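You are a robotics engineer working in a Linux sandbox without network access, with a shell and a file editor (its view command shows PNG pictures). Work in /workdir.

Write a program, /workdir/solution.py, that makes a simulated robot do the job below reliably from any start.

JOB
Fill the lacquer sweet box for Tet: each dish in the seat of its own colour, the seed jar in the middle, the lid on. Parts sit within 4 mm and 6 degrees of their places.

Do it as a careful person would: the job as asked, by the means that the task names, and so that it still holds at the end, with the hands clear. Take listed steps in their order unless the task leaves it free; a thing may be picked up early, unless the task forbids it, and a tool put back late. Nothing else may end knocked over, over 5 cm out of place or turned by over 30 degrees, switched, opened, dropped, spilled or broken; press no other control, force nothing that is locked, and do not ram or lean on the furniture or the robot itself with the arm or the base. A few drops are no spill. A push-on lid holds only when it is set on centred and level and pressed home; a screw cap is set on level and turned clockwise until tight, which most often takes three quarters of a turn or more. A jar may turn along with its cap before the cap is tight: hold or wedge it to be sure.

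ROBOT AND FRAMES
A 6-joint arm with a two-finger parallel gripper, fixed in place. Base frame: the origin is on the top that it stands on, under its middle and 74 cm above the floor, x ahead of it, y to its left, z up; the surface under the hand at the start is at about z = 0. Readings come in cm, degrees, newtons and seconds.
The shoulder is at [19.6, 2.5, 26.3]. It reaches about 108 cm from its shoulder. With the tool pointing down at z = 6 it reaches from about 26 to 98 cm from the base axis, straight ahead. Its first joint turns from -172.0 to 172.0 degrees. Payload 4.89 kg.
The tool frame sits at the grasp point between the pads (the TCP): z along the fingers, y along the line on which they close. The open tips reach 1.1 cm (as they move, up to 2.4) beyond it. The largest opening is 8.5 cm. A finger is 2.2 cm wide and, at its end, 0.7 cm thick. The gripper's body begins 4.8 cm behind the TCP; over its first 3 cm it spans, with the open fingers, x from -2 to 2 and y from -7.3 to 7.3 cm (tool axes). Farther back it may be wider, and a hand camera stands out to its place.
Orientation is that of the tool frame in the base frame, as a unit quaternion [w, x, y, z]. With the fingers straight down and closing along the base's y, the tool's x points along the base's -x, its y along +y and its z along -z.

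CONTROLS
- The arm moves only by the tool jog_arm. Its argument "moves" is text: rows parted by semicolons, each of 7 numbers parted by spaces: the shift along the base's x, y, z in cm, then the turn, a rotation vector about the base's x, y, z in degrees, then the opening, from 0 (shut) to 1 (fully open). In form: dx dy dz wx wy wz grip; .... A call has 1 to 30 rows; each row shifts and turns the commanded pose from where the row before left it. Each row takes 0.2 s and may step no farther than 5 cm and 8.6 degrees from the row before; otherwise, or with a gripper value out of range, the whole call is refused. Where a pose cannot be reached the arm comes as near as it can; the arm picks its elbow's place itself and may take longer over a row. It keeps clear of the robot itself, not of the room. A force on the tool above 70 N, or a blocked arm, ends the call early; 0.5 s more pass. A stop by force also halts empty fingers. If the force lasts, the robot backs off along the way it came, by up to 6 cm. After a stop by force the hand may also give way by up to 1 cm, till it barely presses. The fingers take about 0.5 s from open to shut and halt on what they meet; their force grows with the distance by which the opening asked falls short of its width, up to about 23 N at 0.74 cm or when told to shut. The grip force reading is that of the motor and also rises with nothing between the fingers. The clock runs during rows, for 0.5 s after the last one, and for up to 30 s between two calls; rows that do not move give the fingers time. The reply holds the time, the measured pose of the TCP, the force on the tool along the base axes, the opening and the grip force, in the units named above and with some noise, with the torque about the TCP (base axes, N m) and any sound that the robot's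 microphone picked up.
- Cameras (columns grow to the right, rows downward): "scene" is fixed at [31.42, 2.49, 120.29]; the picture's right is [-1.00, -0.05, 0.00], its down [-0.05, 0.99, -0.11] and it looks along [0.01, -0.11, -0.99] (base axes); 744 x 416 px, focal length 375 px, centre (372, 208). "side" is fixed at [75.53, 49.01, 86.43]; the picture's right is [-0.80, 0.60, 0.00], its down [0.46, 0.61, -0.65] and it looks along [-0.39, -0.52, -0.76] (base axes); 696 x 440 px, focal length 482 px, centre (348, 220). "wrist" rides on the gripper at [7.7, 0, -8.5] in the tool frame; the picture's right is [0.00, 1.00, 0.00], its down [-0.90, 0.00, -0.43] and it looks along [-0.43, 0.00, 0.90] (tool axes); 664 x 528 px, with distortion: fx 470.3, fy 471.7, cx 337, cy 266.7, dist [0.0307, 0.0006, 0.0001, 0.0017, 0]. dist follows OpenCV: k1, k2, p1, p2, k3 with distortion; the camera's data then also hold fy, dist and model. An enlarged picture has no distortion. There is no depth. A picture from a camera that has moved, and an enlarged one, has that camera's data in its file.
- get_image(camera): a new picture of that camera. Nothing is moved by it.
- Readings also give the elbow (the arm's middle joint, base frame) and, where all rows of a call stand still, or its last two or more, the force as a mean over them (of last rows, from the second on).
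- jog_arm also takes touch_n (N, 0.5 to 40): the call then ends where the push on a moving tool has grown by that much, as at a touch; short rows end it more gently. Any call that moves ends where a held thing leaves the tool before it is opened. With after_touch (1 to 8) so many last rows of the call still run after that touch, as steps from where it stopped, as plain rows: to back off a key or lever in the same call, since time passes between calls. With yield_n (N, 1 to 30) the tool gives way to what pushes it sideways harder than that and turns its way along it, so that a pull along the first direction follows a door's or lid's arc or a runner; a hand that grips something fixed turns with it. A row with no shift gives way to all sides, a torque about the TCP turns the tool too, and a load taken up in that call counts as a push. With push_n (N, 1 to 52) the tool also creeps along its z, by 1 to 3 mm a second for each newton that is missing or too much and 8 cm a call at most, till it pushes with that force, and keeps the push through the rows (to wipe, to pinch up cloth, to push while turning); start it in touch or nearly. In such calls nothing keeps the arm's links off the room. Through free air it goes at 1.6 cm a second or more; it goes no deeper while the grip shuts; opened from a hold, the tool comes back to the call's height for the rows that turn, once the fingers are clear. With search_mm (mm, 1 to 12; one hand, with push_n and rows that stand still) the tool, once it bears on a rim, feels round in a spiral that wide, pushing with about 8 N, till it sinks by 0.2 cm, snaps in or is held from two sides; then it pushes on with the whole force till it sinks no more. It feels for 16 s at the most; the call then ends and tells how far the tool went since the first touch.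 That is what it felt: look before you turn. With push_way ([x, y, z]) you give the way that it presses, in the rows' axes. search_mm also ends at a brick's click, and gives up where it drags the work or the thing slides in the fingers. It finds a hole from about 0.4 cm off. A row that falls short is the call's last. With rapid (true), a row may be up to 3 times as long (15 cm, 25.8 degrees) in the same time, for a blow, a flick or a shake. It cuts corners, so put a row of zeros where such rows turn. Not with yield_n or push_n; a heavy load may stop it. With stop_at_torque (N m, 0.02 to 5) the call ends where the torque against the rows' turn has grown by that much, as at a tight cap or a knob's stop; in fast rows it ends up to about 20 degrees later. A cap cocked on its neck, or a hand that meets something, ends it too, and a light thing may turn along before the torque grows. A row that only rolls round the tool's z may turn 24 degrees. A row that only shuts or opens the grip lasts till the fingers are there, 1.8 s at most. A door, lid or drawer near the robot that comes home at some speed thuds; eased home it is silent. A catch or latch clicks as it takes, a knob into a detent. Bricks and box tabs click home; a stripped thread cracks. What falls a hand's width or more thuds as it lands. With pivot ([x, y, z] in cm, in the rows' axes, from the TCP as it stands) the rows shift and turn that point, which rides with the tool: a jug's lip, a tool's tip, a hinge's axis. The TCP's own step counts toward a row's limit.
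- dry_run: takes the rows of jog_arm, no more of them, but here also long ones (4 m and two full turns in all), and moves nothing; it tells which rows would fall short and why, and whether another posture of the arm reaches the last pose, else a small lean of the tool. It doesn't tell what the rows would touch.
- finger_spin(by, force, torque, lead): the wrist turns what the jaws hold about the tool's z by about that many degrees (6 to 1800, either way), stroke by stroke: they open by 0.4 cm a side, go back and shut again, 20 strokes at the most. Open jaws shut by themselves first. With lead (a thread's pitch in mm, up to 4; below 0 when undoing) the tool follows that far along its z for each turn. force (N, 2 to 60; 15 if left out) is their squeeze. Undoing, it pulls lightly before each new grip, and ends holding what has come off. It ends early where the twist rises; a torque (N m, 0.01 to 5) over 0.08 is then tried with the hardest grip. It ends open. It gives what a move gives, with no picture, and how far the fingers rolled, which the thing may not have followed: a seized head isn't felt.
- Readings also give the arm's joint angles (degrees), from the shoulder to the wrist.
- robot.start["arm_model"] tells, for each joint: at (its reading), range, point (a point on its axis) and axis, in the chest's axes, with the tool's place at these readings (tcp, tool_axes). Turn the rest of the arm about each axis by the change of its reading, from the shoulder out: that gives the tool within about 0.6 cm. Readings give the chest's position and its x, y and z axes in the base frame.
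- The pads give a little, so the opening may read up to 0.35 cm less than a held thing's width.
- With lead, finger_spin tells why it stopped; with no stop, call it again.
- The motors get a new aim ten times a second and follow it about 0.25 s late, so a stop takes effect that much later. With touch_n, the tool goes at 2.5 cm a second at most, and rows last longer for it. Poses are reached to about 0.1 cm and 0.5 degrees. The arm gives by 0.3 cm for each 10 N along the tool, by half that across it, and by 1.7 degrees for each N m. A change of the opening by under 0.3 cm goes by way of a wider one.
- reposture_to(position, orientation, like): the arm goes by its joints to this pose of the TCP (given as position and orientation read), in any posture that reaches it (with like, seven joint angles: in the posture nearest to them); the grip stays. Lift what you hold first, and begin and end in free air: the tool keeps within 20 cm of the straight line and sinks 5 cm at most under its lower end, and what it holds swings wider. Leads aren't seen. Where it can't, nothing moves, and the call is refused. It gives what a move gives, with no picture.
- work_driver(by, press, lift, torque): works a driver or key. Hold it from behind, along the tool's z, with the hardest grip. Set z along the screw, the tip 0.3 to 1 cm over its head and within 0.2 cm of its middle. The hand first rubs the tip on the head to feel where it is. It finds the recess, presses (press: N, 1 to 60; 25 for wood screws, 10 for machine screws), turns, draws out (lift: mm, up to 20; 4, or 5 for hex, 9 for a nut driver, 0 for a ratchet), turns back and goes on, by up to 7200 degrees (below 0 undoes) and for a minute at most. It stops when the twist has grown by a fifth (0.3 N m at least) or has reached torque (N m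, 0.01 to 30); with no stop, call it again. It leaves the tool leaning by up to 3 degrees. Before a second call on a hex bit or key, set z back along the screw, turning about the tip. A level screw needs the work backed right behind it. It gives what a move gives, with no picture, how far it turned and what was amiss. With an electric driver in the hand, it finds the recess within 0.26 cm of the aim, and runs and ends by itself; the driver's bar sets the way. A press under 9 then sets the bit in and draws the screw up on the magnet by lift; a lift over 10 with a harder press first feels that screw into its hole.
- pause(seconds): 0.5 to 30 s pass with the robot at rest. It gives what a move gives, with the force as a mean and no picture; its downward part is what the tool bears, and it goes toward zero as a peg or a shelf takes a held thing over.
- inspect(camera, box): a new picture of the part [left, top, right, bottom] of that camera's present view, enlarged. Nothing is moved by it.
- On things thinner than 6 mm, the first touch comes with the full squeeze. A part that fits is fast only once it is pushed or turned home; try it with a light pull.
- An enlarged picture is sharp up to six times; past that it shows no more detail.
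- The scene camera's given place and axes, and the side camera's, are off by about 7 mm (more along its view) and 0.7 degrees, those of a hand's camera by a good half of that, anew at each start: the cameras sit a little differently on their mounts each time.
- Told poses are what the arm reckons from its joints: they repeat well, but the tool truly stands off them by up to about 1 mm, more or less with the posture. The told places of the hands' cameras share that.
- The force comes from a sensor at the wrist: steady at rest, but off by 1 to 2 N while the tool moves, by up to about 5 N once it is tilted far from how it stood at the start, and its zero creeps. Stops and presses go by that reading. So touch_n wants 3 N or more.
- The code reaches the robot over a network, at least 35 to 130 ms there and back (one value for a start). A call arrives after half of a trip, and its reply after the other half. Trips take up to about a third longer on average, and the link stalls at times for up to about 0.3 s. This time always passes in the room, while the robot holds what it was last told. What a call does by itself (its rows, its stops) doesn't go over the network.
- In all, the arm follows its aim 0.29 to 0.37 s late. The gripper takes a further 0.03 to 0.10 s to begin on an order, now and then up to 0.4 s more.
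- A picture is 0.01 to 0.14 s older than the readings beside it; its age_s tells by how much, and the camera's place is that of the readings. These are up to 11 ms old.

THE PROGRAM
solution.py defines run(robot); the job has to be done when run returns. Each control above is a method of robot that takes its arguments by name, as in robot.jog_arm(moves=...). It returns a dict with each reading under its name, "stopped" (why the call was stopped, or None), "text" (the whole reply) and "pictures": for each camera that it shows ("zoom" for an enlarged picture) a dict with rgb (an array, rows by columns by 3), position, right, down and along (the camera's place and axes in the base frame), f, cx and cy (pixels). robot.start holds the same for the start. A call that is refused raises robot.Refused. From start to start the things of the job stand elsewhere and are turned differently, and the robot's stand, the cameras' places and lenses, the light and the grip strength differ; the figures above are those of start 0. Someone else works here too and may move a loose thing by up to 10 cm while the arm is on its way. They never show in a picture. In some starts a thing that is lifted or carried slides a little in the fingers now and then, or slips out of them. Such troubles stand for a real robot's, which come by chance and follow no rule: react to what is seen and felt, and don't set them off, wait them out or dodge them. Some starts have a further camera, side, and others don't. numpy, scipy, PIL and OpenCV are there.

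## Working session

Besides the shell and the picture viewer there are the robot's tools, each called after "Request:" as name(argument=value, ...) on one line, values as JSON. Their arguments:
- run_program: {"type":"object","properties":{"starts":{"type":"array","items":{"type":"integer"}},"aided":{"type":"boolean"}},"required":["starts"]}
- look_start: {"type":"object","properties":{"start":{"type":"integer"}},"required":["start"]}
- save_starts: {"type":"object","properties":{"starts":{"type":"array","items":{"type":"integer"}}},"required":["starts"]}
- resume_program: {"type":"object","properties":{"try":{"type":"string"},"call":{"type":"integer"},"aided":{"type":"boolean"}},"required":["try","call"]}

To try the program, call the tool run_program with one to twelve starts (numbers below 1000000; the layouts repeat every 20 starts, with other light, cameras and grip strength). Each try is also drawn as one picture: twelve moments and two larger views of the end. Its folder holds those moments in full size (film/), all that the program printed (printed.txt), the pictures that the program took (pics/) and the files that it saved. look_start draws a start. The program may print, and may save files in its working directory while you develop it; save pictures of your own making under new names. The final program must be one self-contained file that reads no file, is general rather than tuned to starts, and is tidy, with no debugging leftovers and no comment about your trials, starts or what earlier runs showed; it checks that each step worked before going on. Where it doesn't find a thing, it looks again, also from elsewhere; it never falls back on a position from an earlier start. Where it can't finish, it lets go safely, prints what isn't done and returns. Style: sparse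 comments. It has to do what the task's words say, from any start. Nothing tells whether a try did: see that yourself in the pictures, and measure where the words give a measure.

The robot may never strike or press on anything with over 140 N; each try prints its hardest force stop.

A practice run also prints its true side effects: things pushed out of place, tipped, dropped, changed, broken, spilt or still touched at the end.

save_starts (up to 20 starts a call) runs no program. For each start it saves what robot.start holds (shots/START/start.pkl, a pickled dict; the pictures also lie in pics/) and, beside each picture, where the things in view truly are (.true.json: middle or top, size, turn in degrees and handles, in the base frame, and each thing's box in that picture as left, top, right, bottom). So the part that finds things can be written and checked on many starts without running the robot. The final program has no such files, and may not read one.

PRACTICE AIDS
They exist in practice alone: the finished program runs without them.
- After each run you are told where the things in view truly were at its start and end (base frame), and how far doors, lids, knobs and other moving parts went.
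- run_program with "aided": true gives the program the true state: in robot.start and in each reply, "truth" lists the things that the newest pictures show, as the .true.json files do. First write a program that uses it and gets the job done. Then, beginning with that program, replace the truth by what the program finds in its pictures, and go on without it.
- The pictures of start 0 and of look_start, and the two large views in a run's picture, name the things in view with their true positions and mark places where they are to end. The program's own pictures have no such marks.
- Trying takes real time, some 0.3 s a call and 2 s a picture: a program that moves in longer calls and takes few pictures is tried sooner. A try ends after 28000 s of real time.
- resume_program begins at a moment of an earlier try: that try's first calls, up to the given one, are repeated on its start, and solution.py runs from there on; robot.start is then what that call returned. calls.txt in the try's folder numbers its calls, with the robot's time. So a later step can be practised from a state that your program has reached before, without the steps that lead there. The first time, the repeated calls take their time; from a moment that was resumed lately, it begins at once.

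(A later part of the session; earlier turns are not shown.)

Request:
run_program(starts=[0,2,10,3,4,9], aided=true)

```text
start 0: the program ran to its end; ended at 639 s after 359 calls; force stops 0; side effects: none; picture: runs/012_start0/film.png
truly, at the start (base frame, cm): lacquer sweet box middle [33.0, -8.0, 1.6], turned 90.0 degrees; blue sweet dish middle [56.5, -59.2, 1.8], turned -116.0 degrees; red sweet dish middle [48.7, -44.9, 1.8], turned -127.0 degrees; white sweet dish middle [52.7, -23.8, 1.8], turned -98.0 degrees; green sweet dish middle [19.8, -32.0, 2.6], turned -14.0 degrees; pink sweet dish middle [17.5, -50.0, 2.6], turned -2.0 degrees; yellow sweet dish middle [32.0, -30.8, 2.6], turned 108.0 degrees; seed jar middle [51.8, 11.6, 2.8], turned 96.0 degrees; lacquer lid middle [31.6, 26.6, 5.4], turned 89.0 degrees; racket charging dock middle [7.0, -64.0, 30.1], turned -180.0 degrees; bamboo board middle [27.5, -40.8, 0.6], turned 85.0 degrees
truly, at the end (base frame, cm): lacquer sweet box middle [25.1, -7.0, 1.6], turned 87.0 degrees; blue sweet dish middle [53.2, -10.5, 1.8], turned -121.0 degrees; red sweet dish middle [31.4, -7.4, 3.4], turned 87.0 degrees; white sweet dish middle [27.9, -12.6, 3.4], turned 27.0 degrees; green sweet dish middle [22.3, -1.5, 3.4], turned -154.0 degrees; pink sweet dish middle [21.7, -12.3, 3.4], turned -34.0 degrees; yellow sweet dish middle [28.5, -1.8, 3.4], turned 147.0 degrees; seed jar middle [51.8, 11.6, 2.8], turned 96.0 degrees; lacquer lid middle [31.6, 26.6, 5.4], turned 89.0 degrees; bamboo board middle [27.5, -40.8, 0.6], turned 85.0 degrees; bamboo board middle [30.4, 23.1, 0.6], turned 89.0 degrees
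106 the blue dish does not go into its place
359 Not in place: blue dish, jar, lid
real 770 s cpu 48 s

start 2: the program ran to its end; ended at 711 s after 355 calls; force stops 0; side effects: none; picture: runs/012_start2/film.png
truly, at the start (base frame, cm): lacquer sweet box middle [35.4, -7.9, 1.6], turned 11.0 degrees; blue sweet dish middle [34.0, -50.9, 2.6], turned 94.0 degrees; red sweet dish middle [46.4, -35.9, 1.8], turned 82.0 degrees; white sweet dish middle [32.4, -29.9, 2.6], turned 94.0 degrees; green sweet dish middle [24.1, -53.0, 2.6], turned 152.0 degrees; pink sweet dish middle [24.7, -41.0, 2.6], turned 94.0 degrees; yellow sweet dish middle [18.5, -31.1, 2.6], turned 169.0 degrees; seed jar middle [47.7, 12.3, 2.8], turned -162.0 degrees; lacquer lid middle [27.2, 27.0, 5.4], turned 90.0 degrees; bamboo board middle [24.2, -41.0, 0.6], turned 94.0 degrees
truly, at the end (base frame, cm): lacquer sweet box middle [35.4, -7.9, 1.6], turned 11.0 degrees; blue sweet dish middle [34.2, -1.8, 3.4], turned -169.0 degrees; red sweet dish middle [36.6, -14.0, 3.4], turned 11.0 degrees; white sweet dish middle [30.6, -12.0, 3.4], turned -49.0 degrees; green sweet dish middle [40.1, -3.8, 3.4], turned 131.0 degrees; pink sweet dish middle [29.5, -6.0, 3.4], turned -109.0 degrees; yellow sweet dish middle [41.2, -9.9, 3.4], turned 71.0 degrees; seed jar middle [35.4, -8.0, 4.4], turned 60.0 degrees; lacquer lid middle [35.3, -7.9, 6.2], turned -108.0 degrees; bamboo board middle [26.0, 23.5, 0.6], turned 90.0 degrees; bamboo board middle [24.2, -41.0, 0.6], turned 94.0 degrees
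101 the box is not where it was
103 the blue dish slipped from the fingers
122 the box is not where it was
187 the box is not where it was
269 the jar does not sit properly
284 the jar is not where it was
321 the box is not where it was
355 The box is filled and closed.
real 832 s cpu 43 s

start 10: the program ran to its end; ended at 706 s after 346 calls; force stops 0; side effects: none; picture: runs/012_start10/film.png
truly, at the start (base frame, cm): lacquer sweet box middle [33.0, -3.0, 1.6], turned 90.0 degrees; blue sweet dish middle [50.9, -30.6, 1.8], turned -14.0 degrees; red sweet dish middle [28.9, -41.1, 2.6], turned -35.0 degrees; white sweet dish middle [37.2, -29.5, 2.6], turned 77.0 degrees; green sweet dish middle [46.4, -46.3, 1.8], turned -131.0 degrees; pink sweet dish middle [16.8, -41.7, 2.6], turned 99.0 degrees; yellow sweet dish middle [22.2, -27.2, 2.6], turned 132.0 degrees; seed jar middle [49.2, 3.2, 2.8], turned 172.0 degrees; lacquer lid middle [34.1, 32.0, 5.4], turned 8.0 degrees; bamboo board middle [27.1, -35.7, 0.6], turned 81.0 degrees
truly, at the end (base frame, cm): lacquer sweet box middle [33.0, -3.0, 1.6], turned 90.0 degrees; blue sweet dish middle [26.7, -3.0, 3.4], turned -90.0 degrees; red sweet dish middle [39.2, -3.0, 3.4], turned 90.0 degrees; white sweet dish middle [36.1, -8.4, 3.4], turned 30.0 degrees; green sweet dish middle [29.9, 2.5, 3.4], turned -150.0 degrees; pink sweet dish middle [29.9, -8.4, 3.4], turned -30.0 degrees; yellow sweet dish middle [22.2, -27.2, 2.6], turned 132.0 degrees; seed jar middle [49.2, 3.2, 2.8], turned 172.0 degrees; lacquer lid middle [34.1, 32.0, 5.4], turned 8.0 degrees; bamboo board middle [31.0, 28.5, 0.6], turned 90.0 degrees; bamboo board middle [27.1, -35.7, 0.6],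 turned 81.0 degrees
109 the box is not where it was
126 the fingers met something at the green dish
198 the green dish does not sit properly
215 the green dish is not where it was
230 the green dish is not where it was
245 the green dish is not where it was
253 the green dish is not where it was
261 the green dish is not where it was
272 the green dish is not where it was
346 Not in place: yellow dish, green dish, jar, lid
real 835 s cpu 88 s

start 3: the program ran to its end; ended at 656 s after 351 calls; force stops 0; side effects: none; picture: runs/012_start3/film.png
truly, at the start (base frame, cm): lacquer sweet box middle [32.4, -47.2, 1.6], turned 89.0 degrees; blue sweet dish middle [50.5, -86.8, 1.8], turned -56.0 degrees; red sweet dish middle [37.0, -83.1, 2.6], turned -91.0 degrees; white sweet dish middle [37.2, -72.6, 2.6], turned 89.0 degrees; green sweet dish middle [25.9, -71.2, 2.6], turned -157.0 degrees; pink sweet dish middle [24.2, -91.0, 2.6], turned -74.0 degrees; yellow sweet dish middle [51.5, -60.3, 1.8], turned 39.0 degrees; seed jar middle [50.1, -48.1, 2.8], turned 11.0 degrees; lacquer lid middle [33.1, -17.8, 5.4], turned -1.0 degrees; bamboo board middle [28.0, -82.9, 0.6], turned 89.0 degrees
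truly, at the end (base frame, cm): lacquer sweet box middle [32.4, -47.2, 1.6], turned 89.0 degrees; blue sweet dish middle [26.2, -47.2, 3.4], turned -91.0 degrees; red sweet dish middle [38.6, -47.4, 3.4], turned 89.0 degrees; white sweet dish middle [35.6, -52.7, 3.4], turned 29.0 degrees; green sweet dish middle [29.4, -41.8, 3.4], turned -151.0 degrees; pink sweet dish middle [29.2, -52.5, 3.4], turned -31.0 degrees; yellow sweet dish middle [35.7, -41.9, 3.4], turned 148.0 degrees; seed jar middle [32.5, -47.3, 4.4], turned 9.0 degrees; lacquer lid middle [32.6, -47.3, 6.2], turned -31.0 degrees; bamboo board middle [29.2, -15.0, 0.6], turned 93.0 degrees; bamboo board middle [28.0, -82.9, 0.6], turned 89.0 degrees
111 the box is not where it was
129 the fingers met something at the blue dish
146 the box is not where it was
164 the fingers met something at the blue dish
351 The box is filled and closed.
real 752 s cpu 45 s

start 4: the program ran to its end; ended at 469 s after 218 calls; force stops 0; side effects: none; picture: runs/012_start4/film.png
truly, at the start (base frame, cm): lacquer sweet box middle [33.0, -8.0, 1.6], turned 90.0 degrees; blue sweet dish middle [50.4, -32.3, 1.8], turned -5.0 degrees; red sweet dish middle [49.3, -42.5, 1.8], turned 102.0 degrees; white sweet dish middle [21.7, -30.0, 2.6], turned -6.0 degrees; green sweet dish middle [23.2, -51.3, 2.6], turned 122.0 degrees; pink sweet dish middle [34.0, -39.4, 2.6], turned -171.0 degrees; yellow sweet dish middle [31.2, -29.1, 2.6], turned -92.0 degrees; seed jar middle [18.5, 19.5, 3.6], turned 138.0 degrees; lacquer lid middle [39.3, 27.6, 5.4], turned -10.0 degrees; bamboo board middle [27.3, 25.0, 0.6], turned 78.0 degrees
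truly, at the end (base frame, cm): lacquer sweet box middle [33.0, -8.0, 1.6], turned 90.0 degrees; blue sweet dish middle [50.4, -32.3, 1.8], turned -5.0 degrees; red sweet dish middle [39.3, -8.1, 3.4], turned 90.0 degrees; white sweet dish middle [36.2, -13.4, 3.4], turned 30.0 degrees; green sweet dish middle [29.9, -2.5, 3.4], turned -150.0 degrees; pink sweet dish middle [29.8, -13.4, 3.4], turned -30.0 degrees; yellow sweet dish middle [36.1, -2.5, 3.4], turned 150.0 degrees; seed jar middle [18.5, 19.5, 3.6], turned 138.0 degrees; lacquer lid middle [39.3, 27.6, 5.4], turned -10.0 degrees; bamboo board middle [30.3, -39.6, 0.6], turned 88.0 degrees; bamboo board middle [27.3, 25.0, 0.6], turned 78.0 degrees
143 the white dish slipped from the fingers
218 Not in place: blue dish, jar, lid
real 613 s cpu 99 s

start 9: the program ran to its end; ended at 507 s after 254 calls; force stops 0; side effects: none; picture: runs/012_start9/film.png
truly, at the start (base frame, cm): lacquer sweet box middle [28.3, 17.3, 1.6], turned 134.0 degrees; blue sweet dish middle [60.2, -4.9, 2.6], turned 152.0 degrees; red sweet dish middle [63.8, 5.6, 1.8], turned 129.0 degrees; white sweet dish middle [55.6, 19.3, 1.8], turned -104.0 degrees; green sweet dish middle [79.6, -2.6, 1.8], turned -17.0 degrees; pink sweet dish middle [52.5, -17.8, 2.6], turned 54.0 degrees; yellow sweet dish middle [39.4, -9.4, 2.6], turned -79.0 degrees; seed jar middle [38.9, 44.3, 2.8], turned 7.0 degrees; lacquer lid middle [3.7, 41.9, 5.4], turned 135.0 degrees; bamboo board middle [5.3, 38.5, 0.6], turned 135.0 degrees
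truly, at the end (base frame, cm): lacquer sweet box middle [28.3, 17.3, 1.6], turned 134.0 degrees; blue sweet dish middle [23.8, 12.8, 3.4], turned -45.0 degrees; red sweet dish middle [32.7, 21.6, 3.4], turned 135.0 degrees; white sweet dish middle [34.3, 15.5, 3.4], turned 74.0 degrees; green sweet dish middle [22.3, 19.0, 3.4], turned -106.0 degrees; pink sweet dish middle [29.9, 11.2, 3.4], turned 15.0 degrees; yellow sweet dish middle [26.8, 23.4, 3.4], turned -165.0 degrees; seed jar middle [38.9, 44.3, 2.8], turned 7.0 degrees; lacquer lid middle [3.7, 41.9, 5.4], turned 135.0 degrees; bamboo board middle [49.0, -6.1, 0.6], turned 138.0 degrees; bamboo board middle [5.3, 38.5, 0.6], turned 135.0 degrees
truly, parts that move: racket key slides from 0 (shut) to 2 (open) mm: -0 at the start, -0 to -0 on the way, -0 at the end
125 the box is not where it was
138 not in its seat: green dish
146 the green dish is not where it was
154 the green dish is not where it was
162 the green dish is not where it was
170 the green dish is not where it was
178 the green dish is not where it was
186 the green dish is not where it was
254 Not in place: green dish, jar, lid
real 603 s cpu 54 s
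```

```bash
cd /workdir && cat build.sh && cat devlog.py && wc -l src/* && cat src/a_geometry.py
```

```text
#!/bin/bash
# build.sh [final]
cd /workdir
if [ "$1" = final ]; then cat src/[a-e]_*.py | grep -v '#dbg$' | cat -s > /tmp/s.py; python3 - <<'P'
import re
s=''.join(open(f'/workdir/src/{f}').read() for f in sorted(__import__('os').listdir('/workdir/src')) if f.endswith('.py'))
s='\n'.join(l for l in s.split('\n') if not l.endswith('#dbg'))
open('/workdir/solution.py','w').write(re.sub(r'\n{4,}','\n\n\n',s))
P
else cat src/[a-e]_*.py devlog.py > solution.py; fi
python3 -c "import solution"

class Logged:
    def __init__(self, robot):
        self._r, self.start, self.Refused, self.log = robot, robot.start, robot.Refused, [("start", {}, robot.start)]
        self.t0 = __import__("time").time()
        self.truth = {t["name"]: t for t in robot.start.get("truth", [])}
    def __getattr__(self, name):
        def call(**kw):
            if len(self.log) > 420 or __import__("time").time() - self.t0 > 1700: raise RuntimeError("practice cap")
            r = getattr(self._r, name)(**kw)
            self.log.append((name, kw, r))
            self.truth.update({t["name"]: t for t in r.get("truth", [])})
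            if name == "jog_arm":
                extra = [l for l in r["text"].split("\n") if l.split(":")[0] not in ("time","position","orientation","force","torque","opening","gripper_force","joint angles","elbow","chest position","chest axes","mean force","joints allow a turn about the tool's z of")]
                if extra: print("   [%d] t=%s" % (len(self.log)-1, r["time"]), r["position"], r["force"], r["opening"], " | ".join(e[:34] if "changed by as much" in e else e[:150] for e in extra))
            return r
        return call

_run, _print, _lines, _robot = run, print, [], []
def print(*a):
    line = " ".join(map(str, a))
    _lines.append("%3d %s" % (len(_robot[0].log) - 1, line))
    if not line.startswith((" ", "==", "survey", "calibrated")): _print(_lines[-1])
def run(robot):
    import pickle, time
    np.set_printoptions(precision=2, suppress=True, linewidth=200, legacy="1.25")
    logged = Logged(robot); _robot[:] = [logged]
    t0 = time.time()
    try:
        _run(logged)
    finally:
        _print("real %.0f s cpu %.0f s" % (time.time() - t0, time.process_time()))
        open("trace.txt", "w").write("\n".join(_lines) + "\n")
        pickle.dump(logged.log, open("log.pkl", "wb"))
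  255 src/a_geometry.py
  326 src/b_vision.py
  154 src/c_arm.py
  344 src/d_table.py
  353 src/e_job.py
 1432 total
"""Fill the lacquer sweet box: six dishes by colour, the seed jar, the lid. Lengths in cm."""
import itertools
from dataclasses import dataclass, field

import cv2
import numpy as np
from scipy.optimize import least_squares, linear_sum_assignment
from scipy.spatial.transform import Rotation

# ---------------------------------------------------------------- poses

UP = np.array([0.0, 0.0, 1.0])
FINGERS_DOWN = np.diag([-1.0, 1.0, -1.0])


def turn(vector):
    return Rotation.from_rotvec(vector, degrees=True).as_matrix()


def turn_vector(matrix):
    return Rotation.from_matrix(matrix).as_rotvec(degrees=True)


def pose(place=(0, 0, 0), axes=None):
    result = np.eye(4)
    result[:3, 3] = place
    if axes is not None:
        result[:3, :3] = axes
    return result


def upright(x, y, z, yaw):
    return pose((x, y, z), turn(yaw * UP))


def step_pose(step):
    return pose(step[:3], turn(step[3:]))


def pose_step(matrix):
    return np.r_[matrix[:3, 3], turn_vector(matrix[:3, :3])]


def inverse(matrix):
    return np.linalg.inv(matrix)


def apply(matrix, points):
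    return np.asarray(points) @ matrix[:3, :3].T + matrix[:3, 3]


def shifted(matrix, shift):
    return pose(shift) @ matrix


def at_height(matrix, z):
    return shifted(matrix, (z - matrix[2, 3]) * UP)


def yaw_of(matrix):
    return np.degrees(np.arctan2(matrix[1, 0] - matrix[0, 1], matrix[0, 0] + matrix[1, 1]))


def tilt_of(matrix):
    return np.degrees(np.arccos(np.clip(matrix[2, 2], -1, 1)))


def wrap(angle, period=360):
    return (angle + period / 2) % period - period / 2


def apart(a, b):
    return float(np.linalg.norm(a[:2, 3] - b[:2, 3]))


def levelled(matrix):
    return upright(*matrix[:3, 3], yaw_of(matrix))


def turned_like(matrix, other, period):
    """The pose, turned by whole periods about its own z to lie nearest to the other."""
    gap = wrap(yaw_of(other) - yaw_of(matrix))
    return matrix @ upright(0, 0, 0, round(gap / period) * period if period else gap)


def unit(vector):
    return vector / (np.linalg.norm(vector, axis=-1, keepdims=True) + 1e-12)


def heading(angle):
    return np.stack([np.cos(np.radians(angle)), np.sin(np.radians(angle))], -1)


def angle_of(vector):
    return np.degrees(np.arctan2(vector[1], vector[0]))


def lifted(points, z):
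    points = np.asarray(points, float)
    return np.concatenate([points, np.full(points.shape[:-1] + (1,), z)], -1)


# ---------------------------------------------------------------- the parts

FLOOR, WALL_TOP, RING_TOP = 1.6, 3.2, 2.4
SEAT_RADIUS, DISH_HEIGHT, DISH_WALL = 6.25, 3.6, 0.25
JAR_HEIGHT, LID_TOP, KNOB_TOP, BOARD = 5.6, 6.58, 9.1, 0.8

ANY, BRIGHT = np.zeros(3), np.full(3, 0.58)
RED, YELLOW = np.array([0.82, -0.41, -0.41]), np.array([0.0, 0.71, -0.71])
GOLD = np.array([0.41, 0.41, -0.82])


def hexagon(apothem):
    return apothem / np.cos(np.pi / 6) * heading(np.arange(30, 390, 60))


def circle(radius, count=24):
    return radius * heading(np.arange(count) * 360 / count)


def sector(inner, outer, gap):
    near, far = (np.array([inner, outer]) * 0.5 - gap) / np.cos(np.pi / 6)
    return np.array([(inner, -near), (outer, -far), (outer, far), (inner, near)])


def dish_outline(inset=0.0):
    return sector(3.6 + inset, 8.9 - inset, 0.25 + inset) - (SEAT_RADIUS, 0)


def spun(points, angle):
    return np.asarray(points) @ turn(angle * UP)[:2, :2].T


def prism(outline, low, high):
    """Bounding planes (normal, offset) of a convex, anticlockwise outline."""
    along = unit(np.roll(outline, -1, 0) - outline)
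    out = np.c_[along[:, 1], -along[:, 0]]
    return np.vstack([np.c_[lifted(out, 0), (out * outline).sum(1)], [0, 0, 1, high], [0, 0, -1, -low]])


def placed(planes, matrix):
    normals = planes[:, :3] @ matrix[:3, :3].T
    return np.c_[normals, planes[:, 3] + normals @ matrix[:3, 3]]


class Shape:
    """Short pieces of a part's edges. A piece's colour tells what its inner side has more of.

    A piece counts when seen from the side of its face; a rounded one is the axis of a rounded rim."""

    def __init__(self, name, level, period, radius, top, support, width=0.0, depth=0.0):
        self.name, self.level, self.period, self.radius, self.top = name, level, period, radius, top
        self.support, self.width, self.depth = support, width, depth
        self.middle, self.half, self.out, self.colour, self.face = np.zeros((5, 0, 3))
        self.rounding = np.zeros(0)
        self.hollows, self.body = [], []

    def add(self, middle, half, out, colour, face=UP, rounding=0.0):
        for name, value in dict(middle=middle, half=half, out=out, colour=colour, face=face).items():
            setattr(self, name, np.vstack([getattr(self, name), np.broadcast_to(value, middle.shape)]))
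        self.rounding = np.r_[self.rounding, [rounding] * len(middle)]

    def line(self, a, b, z, colour, length, face=(0, 1), rounding=0.0):
        along = lifted(unit(b - a), 0)
        span = np.linalg.norm(b - a) - 0.5
        count = max(1, round(span / length))
        out = np.cross(along, UP)
        middle = lifted(a, z) + along * (0.25 + (np.arange(count)[:, None] + 0.5) * span / count)
        self.add(middle, along * span / count / 2, out, colour, face[0] * out + face[1] * UP, rounding)

    def loop(self, outline, *how):
        for a, b in zip(outline, np.roll(outline, -1, 0)):
            self.line(a, b, *how)

    def arc(self, centre, radius, angles, z, colour, length, face=(0, 1)):
        out = lifted(heading(angles), 0)
        self.add(lifted(centre, z) + radius * out, np.cross(UP, out) * length / 2, out, colour,
                 face[0] * out + face[1] * UP)


def make_box():
    box = Shape("box", level=RING_TOP, period=60, radius=12.3, top=WALL_TOP, support=0.3)
    box.loop(hexagon(9.7), WALL_TOP, RED, 1.3)
    box.loop(hexagon(9.0), WALL_TOP, -RED, 1.3)
    box.loop(hexagon(3.5), RING_TOP, RED, 1.0)
    box.arc((0, 0), 2.81, np.arange(0, 360, 20), RING_TOP, -RED, 0.4)
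    box.hollows.append(prism(hexagon(3.55), 0, RING_TOP - 0.06))
    divider = np.array([(4.1, -0.15), (10.0, -0.15), (10.0, 0.15), (4.1, 0.15)])
    for angle in range(0, 360, 60):
        box.loop(spun(sector(4.1, 8.42, 0.74), angle), FLOOR + 0.04, BRIGHT, 1.3)
        corners = spun(divider, angle + 30)
        box.line(corners[0], corners[1], RING_TOP, GOLD, 1.4)
        box.line(corners[2], corners[3], RING_TOP, GOLD, 1.4)
        box.hollows += [prism(corners, 0, RING_TOP - 0.06),
                        prism(spun(sector(8.95, 9.7, 0), angle), 0, WALL_TOP - 0.06)]
    box.body = [prism(hexagon(9.8), 0, WALL_TOP)]
    box.trace = [hexagon(9.7), hexagon(9.0), hexagon(3.5), circle(2.8)]
    box.trace += [spun(sector(3.8, 8.7, 0.45), angle) for angle in range(0, 360, 60)]
    return box


def make_dish():
    dish = Shape("dish", level=DISH_HEIGHT, period=360, radius=5.6, top=DISH_HEIGHT, support=0.52,
                 width=5.3, depth=1.5)
    rim = DISH_WALL / 2
    dish.loop(dish_outline(rim), DISH_HEIGHT - rim, ANY, 0.7, (-1, 0.17), rim)
    dish.loop(dish_outline(rim)[::-1], DISH_HEIGHT - rim, ANY, 0.7, (-1, 0.07), rim)
    dish.body = [prism(dish_outline(-0.08), 0, DISH_HEIGHT + 0.05)]
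    dish.trace = [dish_outline(DISH_WALL / 2)]
    return dish


def make_jar():
    jar = Shape("jar", level=JAR_HEIGHT - 0.15, period=0, radius=2.8, top=JAR_HEIGHT, support=0.42,
                width=5.5, depth=1.4)
    jar.arc((0, 0), 2.75, np.arange(0, 360, 10), JAR_HEIGHT - 0.3, GOLD, 0.3, (0.7, 0.7))
    jar.arc((0, 0), 2.4, np.arange(5, 360, 10), JAR_HEIGHT, ANY, 0.3)
    jar.body = [prism(circle(2.85, 12), 0, JAR_HEIGHT)]
    jar.trace = [circle(2.65)]
    return jar


def make_lid():
    lid = Shape("lid", level=LID_TOP, period=60, radius=12.1, top=KNOB_TOP, support=0.2, width=2.8, depth=1.9)
    lid.loop(hexagon(10.36), LID_TOP - 0.15, RED, 1.5)
    lid.arc((0, 0), 8.19, np.arange(0, 360, 7.5), LID_TOP, YELLOW, 0.6)
    lid.arc((0, 0), 7.95, np.arange(0, 360, 7.5), LID_TOP, -YELLOW, 0.6)
    corners = np.arange(30, 390, 60)
    for flower, petal in itertools.product(corners, corners):
        centre = 5.1 * heading(flower) + 0.94 * heading(petal)
        lid.arc(centre, 0.555, petal + np.array([-45, 0, 45]), LID_TOP, YELLOW, 0.12)
    lid.hollows = [prism(circle(1.55, 12), LID_TOP + 0.1, KNOB_TOP)]
    lid.body = [prism(hexagon(10.5), 0, LID_TOP)] + lid.hollows
    lid.trace = [hexagon(10.4), circle(8.07, 60)] + [circle(1.4) + 5.1 * heading(a) for a in corners]
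    return lid


BOX, DISH, JAR, LID = make_box(), make_dish(), make_jar(), make_lid()


def dish_seat(angle):
    return upright(0, 0, FLOOR, angle) @ pose((SEAT_RADIUS, 0, 0))


def tip_reach(opening):
    return float(np.interp(opening, [0, 3.4, 5.5, 6.8, 8.5], [2.41, 2.35, 2.02, 1.75, 1.13]))


def finger_bodies(opening):
    pad, tip = opening / 2 - 0.08, tip_reach(opening) + 0.1
    outline = np.array([(pad, -5), (8.5, -5), (pad + 2.0, tip - 2.2), (pad + 1.0, tip), (pad, tip)])
    return [placed(prism(outline, -1.25, 1.25), pose(axes=np.array([[0, 0, s], [s, 0, 0], [0, 1, 0]])))
            for s in (1, -1)]
```

```bash
cd /workdir && cat src/b_vision.py
```

```text
# ---------------------------------------------------------------- pictures

CAMERA_ON_TOOL = pose((7.68, 0, -8.42), turn((0, -25.47, 0)) @ turn(90 * UP))


class View:
    """A picture and its camera; mount corrects the camera's given place."""

    def __init__(self, picture, mount=np.eye(4), opening=None, name="wrist"):
        self.name = name
        self.rgb = cv2.GaussianBlur(picture["rgb"].astype(np.float32), (0, 0), 0.7)
        self.given = pose(picture["position"], Rotation.from_matrix(
            np.array([picture["right"], picture["down"], picture["along"]]).T).as_matrix())
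        self.focal = np.array([picture["f"], picture.get("fy", picture["f"])])
        self.centre = np.array([picture["cx"], picture["cy"]]) - 0.5
        self.dist = picture.get("dist", np.zeros(5))
        self.camera = self.given @ mount
        self.hand, self.fingers = None, []
        if opening is not None:
            self.hand = self.given @ inverse(CAMERA_ON_TOOL)
            self.fingers = [placed(body, self.hand) for body in finger_bodies(opening)]

    @property
    def eye(self):
        return self.camera[:3, 3]

    def project(self, points, camera=None):
        local = apply(inverse(self.camera if camera is None else camera), points)
        depth = np.maximum(local[..., 2], 1e-3)
        x, y = np.clip(local[..., 0] / depth, -3, 3), np.clip(local[..., 1] / depth, -3, 3)
        k1, k2, p1, p2, k3 = self.dist
        r = x * x + y * y
        grow = 1 + r * (k1 + r * (k2 + r * k3))
        bent = np.stack([x * grow + 2 * p1 * x * y + p2 * (r + 2 * x * x),
                         y * grow + 2 * p2 * x * y + p1 * (r + 2 * y * y)], -1)
        return bent * self.focal + self.centre

    def pixel_size(self, point):
        return float((point - self.eye) @ self.camera[:3, 2] / self.focal[0])

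    def inside(self, pixels, margin=3):
        return ((pixels > margin) & (pixels < np.array(self.rgb.shape[1::-1]) - 1 - margin)).all(-1)

    def sees(self, points, bodies=()):
        seen = self.inside(self.project(points))
        for planes in [*self.fingers, *bodies]:
            room = planes[:, 3] - planes[:, :3] @ self.eye
            rate = (points - self.eye) @ planes[:, :3].T + 1e-9
            enter = np.where(rate < 0, room / rate, 0).max(-1)
            leave = np.where(rate > 0, room / rate, 1).min(-1)
            seen &= enter >= np.minimum(leave, 1)
        return seen

    def sample(self, pixels, picture=None):
        rows = pixels.reshape(-1, pixels.shape[-2], 2).astype(np.float32)
        colours = cv2.remap(self.rgb if picture is None else picture, rows, None, cv2.INTER_LINEAR,
                            borderMode=cv2.BORDER_REPLICATE)
        return colours.reshape(pixels.shape[:-1] + (3,))

    def colours(self, points, bodies=()):
        points = points[self.sees(points, bodies)]
        return self.sample(self.project(points)) if len(points) else np.zeros((0, 3))


def search(view, shape, centre, half, base, least, count):
    """Poses of the shape's outline that best match the edge directions, seen from above."""
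    size = max(0.15, shape.radius / 36, half / 260)
    level = base + shape.level
    ticks = np.arange(-half - shape.radius, half + shape.radius, size)
    grid = lifted(np.stack(np.meshgrid(centre[0] + ticks, centre[1] + ticks), -1), level)
    pixels = view.project(grid)
    pixel = max(view.pixel_size(lifted(centre, level)), 0.02)
    smooth = cv2.GaussianBlur(view.rgb, (0, 0), max(0.1, 0.4 * size / pixel))
    flat = np.sqrt(cv2.remap(smooth, pixels.astype(np.float32), None, cv2.INTER_LINEAR) + 8)
    valid = view.sees(grid) if view.fingers else view.inside(pixels)
    valid = cv2.erode(valid.astype(np.uint8), np.ones((3, 3), np.uint8))[..., None]
    gx, gy = (cv2.Sobel(flat, cv2.CV_32F, *order) / 8 * valid for order in ((1, 0), (0, 1)))
    xx, yy, xy = (cv2.GaussianBlur(m.sum(-1), (0, 0), 0.9) for m in (gx * gx, gy * gy, gx * gy))
    energy = xx + yy + 0.06
    channels = [cv2.GaussianBlur(m / energy, (0, 0), 0.7) for m in (xx - yy, 2 * xy)]

    points, angles = [], []
    for outline in shape.trace:
        for a, b in zip(outline, np.roll(outline, -1, 0)):
            n = int(np.linalg.norm(b - a) / size * 2) + 1
            points += list(a + (b - a) * (np.arange(n)[:, None] + 0.5) / n)
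            angles += [np.arctan2(b[0] - a[0], a[1] - b[1])] * n
    reach = int(shape.radius / size) + 2
    best, best_yaw = np.full(energy.shape, -1.0, np.float32), np.zeros(energy.shape)
    for yaw in np.arange(0, shape.period or 1, 4 if shape.period == 360 else 3):
        cells = np.round(spun(points, yaw) / size).astype(int) + reach
        doubled = 2 * (np.array(angles) + np.radians(yaw))
        score = 0
        for channel, weights in zip(channels, (np.cos(doubled), np.sin(doubled))):
            kernel = np.zeros((2 * reach + 1,) * 2, np.float32)
            np.add.at(kernel, (cells[:, 1], cells[:, 0]), weights / len(weights))
            score = score + cv2.filter2D(channel, -1, kernel, borderType=cv2.BORDER_CONSTANT)
        best_yaw[score > best] = yaw
        best = np.maximum(best, score)
    best[np.linalg.norm(grid[..., :2] - centre[:2], axis=-1) > half] = -1
    found = []
    while len(found) < count and best.max() > least:
        row, column = np.unravel_index(best.argmax(), best.shape)
        found.append((float(best.max()), upright(*grid[row, column, :2], base, best_yaw[row, column])))
        cv2.circle(best, (int(column), int(row)), int(0.5 * shape.radius / size), -1, -1)
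    return found


class Profiles:
    """Edge strength across each visible piece of a shape, and how the pieces move with its pose."""
    STEP = 0.25

    def __init__(self, view, shape, matrix, reach, bodies):
        axes = matrix[:3, :3]
        middle, half = apply(matrix, shape.middle), shape.half @ axes.T
        bodies = [*bodies, *(placed(planes, matrix) for planes in shape.hollows)]
        sight, out = unit(view.eye - middle), shape.out @ axes.T
        across = unit(np.cross(half, sight))
        middle = middle + across * (np.sign((across * out).sum(1)) * shape.rounding)[:, None]
        facing = (sight * (shape.face @ axes.T)).sum(1)
        seen = (facing > 0.12) & view.sees(middle + half, bodies) & view.sees(middle - half, bodies)
        self.count, self.facing = int(seen.sum()), int((facing > 0.12).sum())
        if not self.count:
            return
        middle, half, local = middle[seen], half[seen], apply(inverse(matrix), middle[seen])
        along = view.project(middle[:, None] + half[:, None] * np.linspace(-1, 1, 9)[:, None])
        normal = unit(along[:, -1] - along[:, 0])[:, ::-1] * (1, -1)
        outward = view.project(middle + 0.01 * out[seen]) - along[:, 4]
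        normal *= np.sign((outward * normal).sum(1))[:, None]
        self.slope = np.stack([((view.project(apply(matrix @ step_pose(step), local)) - along[:, 4])
                                * normal).sum(1) / 0.01 for step in 0.01 * np.eye(6)], 1)
        self.zero = int(np.ceil(reach / self.STEP))
        offsets = np.arange(-self.zero - 2, self.zero + 3) * self.STEP
        colours = view.sample(along[:, :, None] + normal[:, None, None] * offsets[:, None])
        colours = np.sqrt(colours.reshape(self.count, 9, -1, 3).mean(1) + 8)
        change, colour = colours[:, :-4] - colours[:, 4:], shape.colour[seen]
        self.strength = np.where(colour.any(1)[:, None], np.maximum((change * colour[:, None]).sum(-1), 0),
                                 np.linalg.norm(change, axis=-1))
        # A highlight on a rounded rim has the true contour just outside it.
        near, far = int(2.5 / self.STEP), int(0.2 / view.pixel_size(middle[0]) / self.STEP)
        if far > near and shape.rounding.any():
            padded = np.pad(self.strength, ((0, 0), (0, far)))
            beyond = np.max([padded[:, k:k + self.strength.shape[1]] for k in range(near, far + 1)], 0)
            self.strength /= 1 + (2 * beyond) ** 2

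    def score(self, steps, blur):
        merit = np.sqrt(self.strength + 0.1).astype(np.float32)
        merit = cv2.GaussianBlur(merit, (2 * int(3 * blur / self.STEP) + 1, 1), blur / self.STEP)
        index = np.round(steps @ self.slope.T / self.STEP).astype(int) + self.zero
        valid = (index >= 0) & (index < merit.shape[1])
        values = merit[np.arange(self.count), np.clip(index, 0, merit.shape[1] - 1)]
        return np.where(valid, values, merit.min(1)).sum(1)

    def peaks(self):
        """Offset and weight of the strongest edge near each piece."""
        s = self.strength
        offsets = (np.arange(1, s.shape[1] - 1) - self.zero) * self.STEP
        is_peak = (s[:, 1:-1] > s[:, :-2]) & (s[:, 1:-1] >= s[:, 2:])
        merit = np.where(is_peak, s[:, 1:-1] * np.exp(-offsets ** 2 / 4), 0)
        rows, best = np.arange(self.count), merit.argmax(1)
        a, b, c = s[rows, best], s[rows, best + 1], s[rows, best + 2]
        offset = offsets[best] + self.STEP * np.clip(0.5 * (a - c) / np.minimum(a - 2 * b + c, -1e-6), -1, 1)
        weight = np.where(merit[rows, best] > 0.12, b * b / (b * b + 0.15), 0)
        return offset, weight


@dataclass
class Fit:
    pose: np.ndarray
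    support: float = 0.0    # share of the visible edge pieces that lie on an edge in the picture
    seen: float = 0.0       # share of the pieces that are in view


def fit(views, shape, start, spread, bodies=(), carriers=None):
    """Fit a shape's edges to pictures. spread: how far (cm, degrees; own axes) it may be from start.

    With carriers, start and the result are relative to these frames, one for each view."""
    spread = np.asarray(spread, float) + 1e-6
    carriers = carriers or [np.eye(4)] * len(views)
    random = np.random.default_rng(0)
    matrix = start

    def profiles(reach):
        every = (Profiles(view, shape, carrier @ matrix, reach, bodies) for view, carrier in zip(views, carriers))
        return [p for p in every if p.count]

    for scale in (1.0, 0.4):
        measured = profiles(0)
        if not measured:
            return Fit(start)
        width = max(np.percentile(np.linalg.norm(p.slope * spread * scale, axis=1), 80) for p in measured)
        measured = profiles(min(2.5 * width + 2, 70))
        gone = pose_step(inverse(start) @ matrix)
        weight = 0.004 * sum(p.count for p in measured)
        mean, cover = np.zeros(6), np.diag((spread * scale) ** 2)
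        for blur in np.geomspace(max(min(width / 5, 2.5), 0.5), 0.5, 8):
            steps = np.vstack([mean, mean + random.standard_normal((700, 6)) @ np.linalg.cholesky(cover).T])
            score = sum(p.score(steps, blur) for p in measured) - weight * (((gone + steps) / spread) ** 2).sum(1)
            elite = steps[np.argsort(-score)[:35]]
            mean, cover = elite[:8].mean(0), 1.3 * np.cov(elite.T) + np.diag((0.01 * spread) ** 2)
        matrix = matrix @ step_pose(mean)

    for _ in range(3):
        measured = profiles(2.5)
        if not measured:
            return Fit(start)
        slope = np.vstack([p.slope for p in measured])
        offset, weight = np.hstack([p.peaks() for p in measured])
        gone, step = pose_step(inverse(start) @ matrix), np.zeros(6)
        for _ in range(6):
            trust = weight / (1 + ((offset - slope @ step) / 0.5) ** 2)
            step = np.linalg.solve(slope.T * trust @ slope + np.diag(spread ** -2),
                                   slope.T * trust @ offset - gone / spread ** 2)
        matrix = matrix @ step_pose(step)
    good = weight * (np.abs(offset - slope @ step) < 1.0)
    return Fit(matrix, float(good.mean()), len(good) / sum(p.facing for p in measured))



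def calibrate(views, poses):
    """The box's pose and the camera's mount that explain how the box appears from several places."""
    points = BOX.middle[::4]
    seen = [points[view.sees(apply(p, points))] for view, p in zip(views, poses)]

    def misses(values):
        box, mount = upright(*values[:4]), step_pose(values[4:])
        gaps = [view.project(apply(box, s), view.given @ mount) - view.project(apply(p, s))
                for view, p, s in zip(views, poses, seen)]
        return np.r_[np.concatenate(gaps).ravel(), 1.5 * values[4:], 30 * values[2]]
    best = least_squares(misses, np.r_[poses[0][:2, 3], 0, yaw_of(poses[0]), np.zeros(6)])
    return upright(*best.x[:4]), step_pose(best.x[4:]), np.sqrt(np.mean(best.fun ** 2))


def grid(xs, ys, z):
    return lifted(np.stack(np.meshgrid(xs, ys), -1), z)


def contrast(view, points):
    """Colour steps between diagonal neighbours of a grid of points."""
    colours = np.sqrt(view.sample(view.project(points)) + 8)
    return np.maximum(np.linalg.norm(colours[1:, 1:] - colours[:-1, :-1], axis=-1),
                      np.linalg.norm(colours[1:, :-1] - colours[:-1, 1:], axis=-1))


def holds_sweets(view, dish):
    inside = grid(np.linspace(-1.2, 1.6, 8), np.linspace(-1.6, 1.6, 9), DISH_HEIGHT - 0.4)
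    return np.median(contrast(view, apply(dish, inside))) > 0.6


class Pattern:
    """How the sweets lie in a dish. It tells the dish's pose where other edges crowd its rim."""
    LEAST = 0.45

    def __init__(self, view, dish):
        points = grid(np.arange(-2.4, 2.4, 0.14), np.arange(-4.5, 4.5, 0.14), DISH_HEIGHT - 0.5).reshape(-1, 3)
        planes = prism(dish_outline(0.5), 0, DISH_HEIGHT)
        points = points[(points @ planes[:, :3].T < planes[:, 3]).all(1)]
        self.points = points[view.sees(apply(dish, points))]
        self.bands = {blur: self.read(view, self.band(view, dish, blur), dish, self.points) for blur in (0.15, 0.05)}

    @staticmethod
    def band(view, dish, blur):
        size, picture = view.pixel_size(apply(dish, DISH_HEIGHT * UP)), np.sqrt(view.rgb + 8)
        fine, coarse = (cv2.GaussianBlur(picture, (0, 0), width / max(size, 0.02)) for width in (blur, 3 * blur))
        return fine - coarse

    @staticmethod
    def read(view, band, dish, points):
        return np.tanh(1.5 * view.sample(view.project(apply(dish, points)), band))

    def follow(self, view, start, spread):
        """The pose near start in which the pattern matches; the support is the correlation."""
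        seen = view.sees(apply(start, self.points))
        if seen.mean() < 0.3:
            return Fit(start)
        step, spread = np.zeros(6), np.asarray(spread, float)
        for blur, known in self.bands.items():
            band, known = self.band(view, start, blur), unit(known[seen].ravel())

            def misses(values):
                now = unit(self.read(view, band, start @ step_pose(values * spread), self.points[seen]).ravel())
                return np.r_[now - known, 0.04 * values]
            for _ in range(12):
                miss = misses(step)
                slope = np.stack([(misses(step + d) - misses(step - d)) / 0.1 for d in 0.05 * np.eye(6)], 1)
                step = step - np.clip(1.5 * np.linalg.lstsq(slope, miss, rcond=None)[0], -0.7, 0.7)
        return Fit(start @ step_pose(step * spread), 1 - np.sum(misses(step)[:-6] ** 2) / 2, seen.mean())


# ---------------------------------------------------------------- colours

# Mean and spread of log(red / green) and log(blue / green).
PAINTS = dict(red=(0.9, -0.25, 0.25, 0.2), yellow=(0.2, -1.3, 0.1, 0.5), green=(-0.5, -0.68, 0.25, 0.25),
              blue=(-0.3, 0.45, 0.17, 0.16), pink=(0.57, 0.17, 0.15, 0.12), white=(0.0, -0.08, 0.08, 0.1))


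def likeness(samples):
    """Log-likelihood of each paint; glare makes any of them look white."""
    if len(samples) < 8:
        return np.zeros(len(PAINTS))
    logs = np.log(samples + 3)
    mean, spread = np.hsplit(np.array(list(PAINTS.values())), 2)
    gaps = ((logs[:, None, ::2] - logs[:, None, 1:2] - mean) / spread) ** 2
    odds = (1 + gaps.sum(-1) / 2) ** -2 / spread.prod(1)
    scores = np.log(odds + 0.15 * odds[:, -1:]).mean(0)
    return (scores - scores.max()) * min(len(samples) / 40, 1)


def wall_colours(view, dish, bodies):
    corners, points = dish_outline(), [np.zeros((0, 3))]
    for a, b in zip(corners, np.roll(corners, -1, 0)):
        out = dish[:3, :3] @ np.cross(lifted(unit(b - a), 0), UP)
        if unit(view.eye - apply(dish, lifted((a + b) / 2, 2))) @ out > 0.2:
            row = a + (b - a) * np.linspace(0.12, 0.88, int(2 * np.linalg.norm(b - a)))[:, None]
            points += [lifted(row, z) for z in (1.3, 1.9, 2.5, 3.0)]
    return view.colours(apply(dish, np.vstack(points)), bodies)


def seat_colours(views, box):
    """The angle of each paint's seat in the box."""
    floor = grid(np.linspace(-1.2, 1.3, 5), np.linspace(-1.2, 1.2, 4), 0).reshape(-1, 3)
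    walls = [placed(planes, box) for planes in BOX.hollows]
    scores = [likeness(np.vstack([view.colours(apply(box @ dish_seat(angle), floor), walls) for view in views]))
              for angle in range(0, 360, 60)]
    return 60 * linear_sum_assignment(np.transpose(scores), maximize=True)[1]
```

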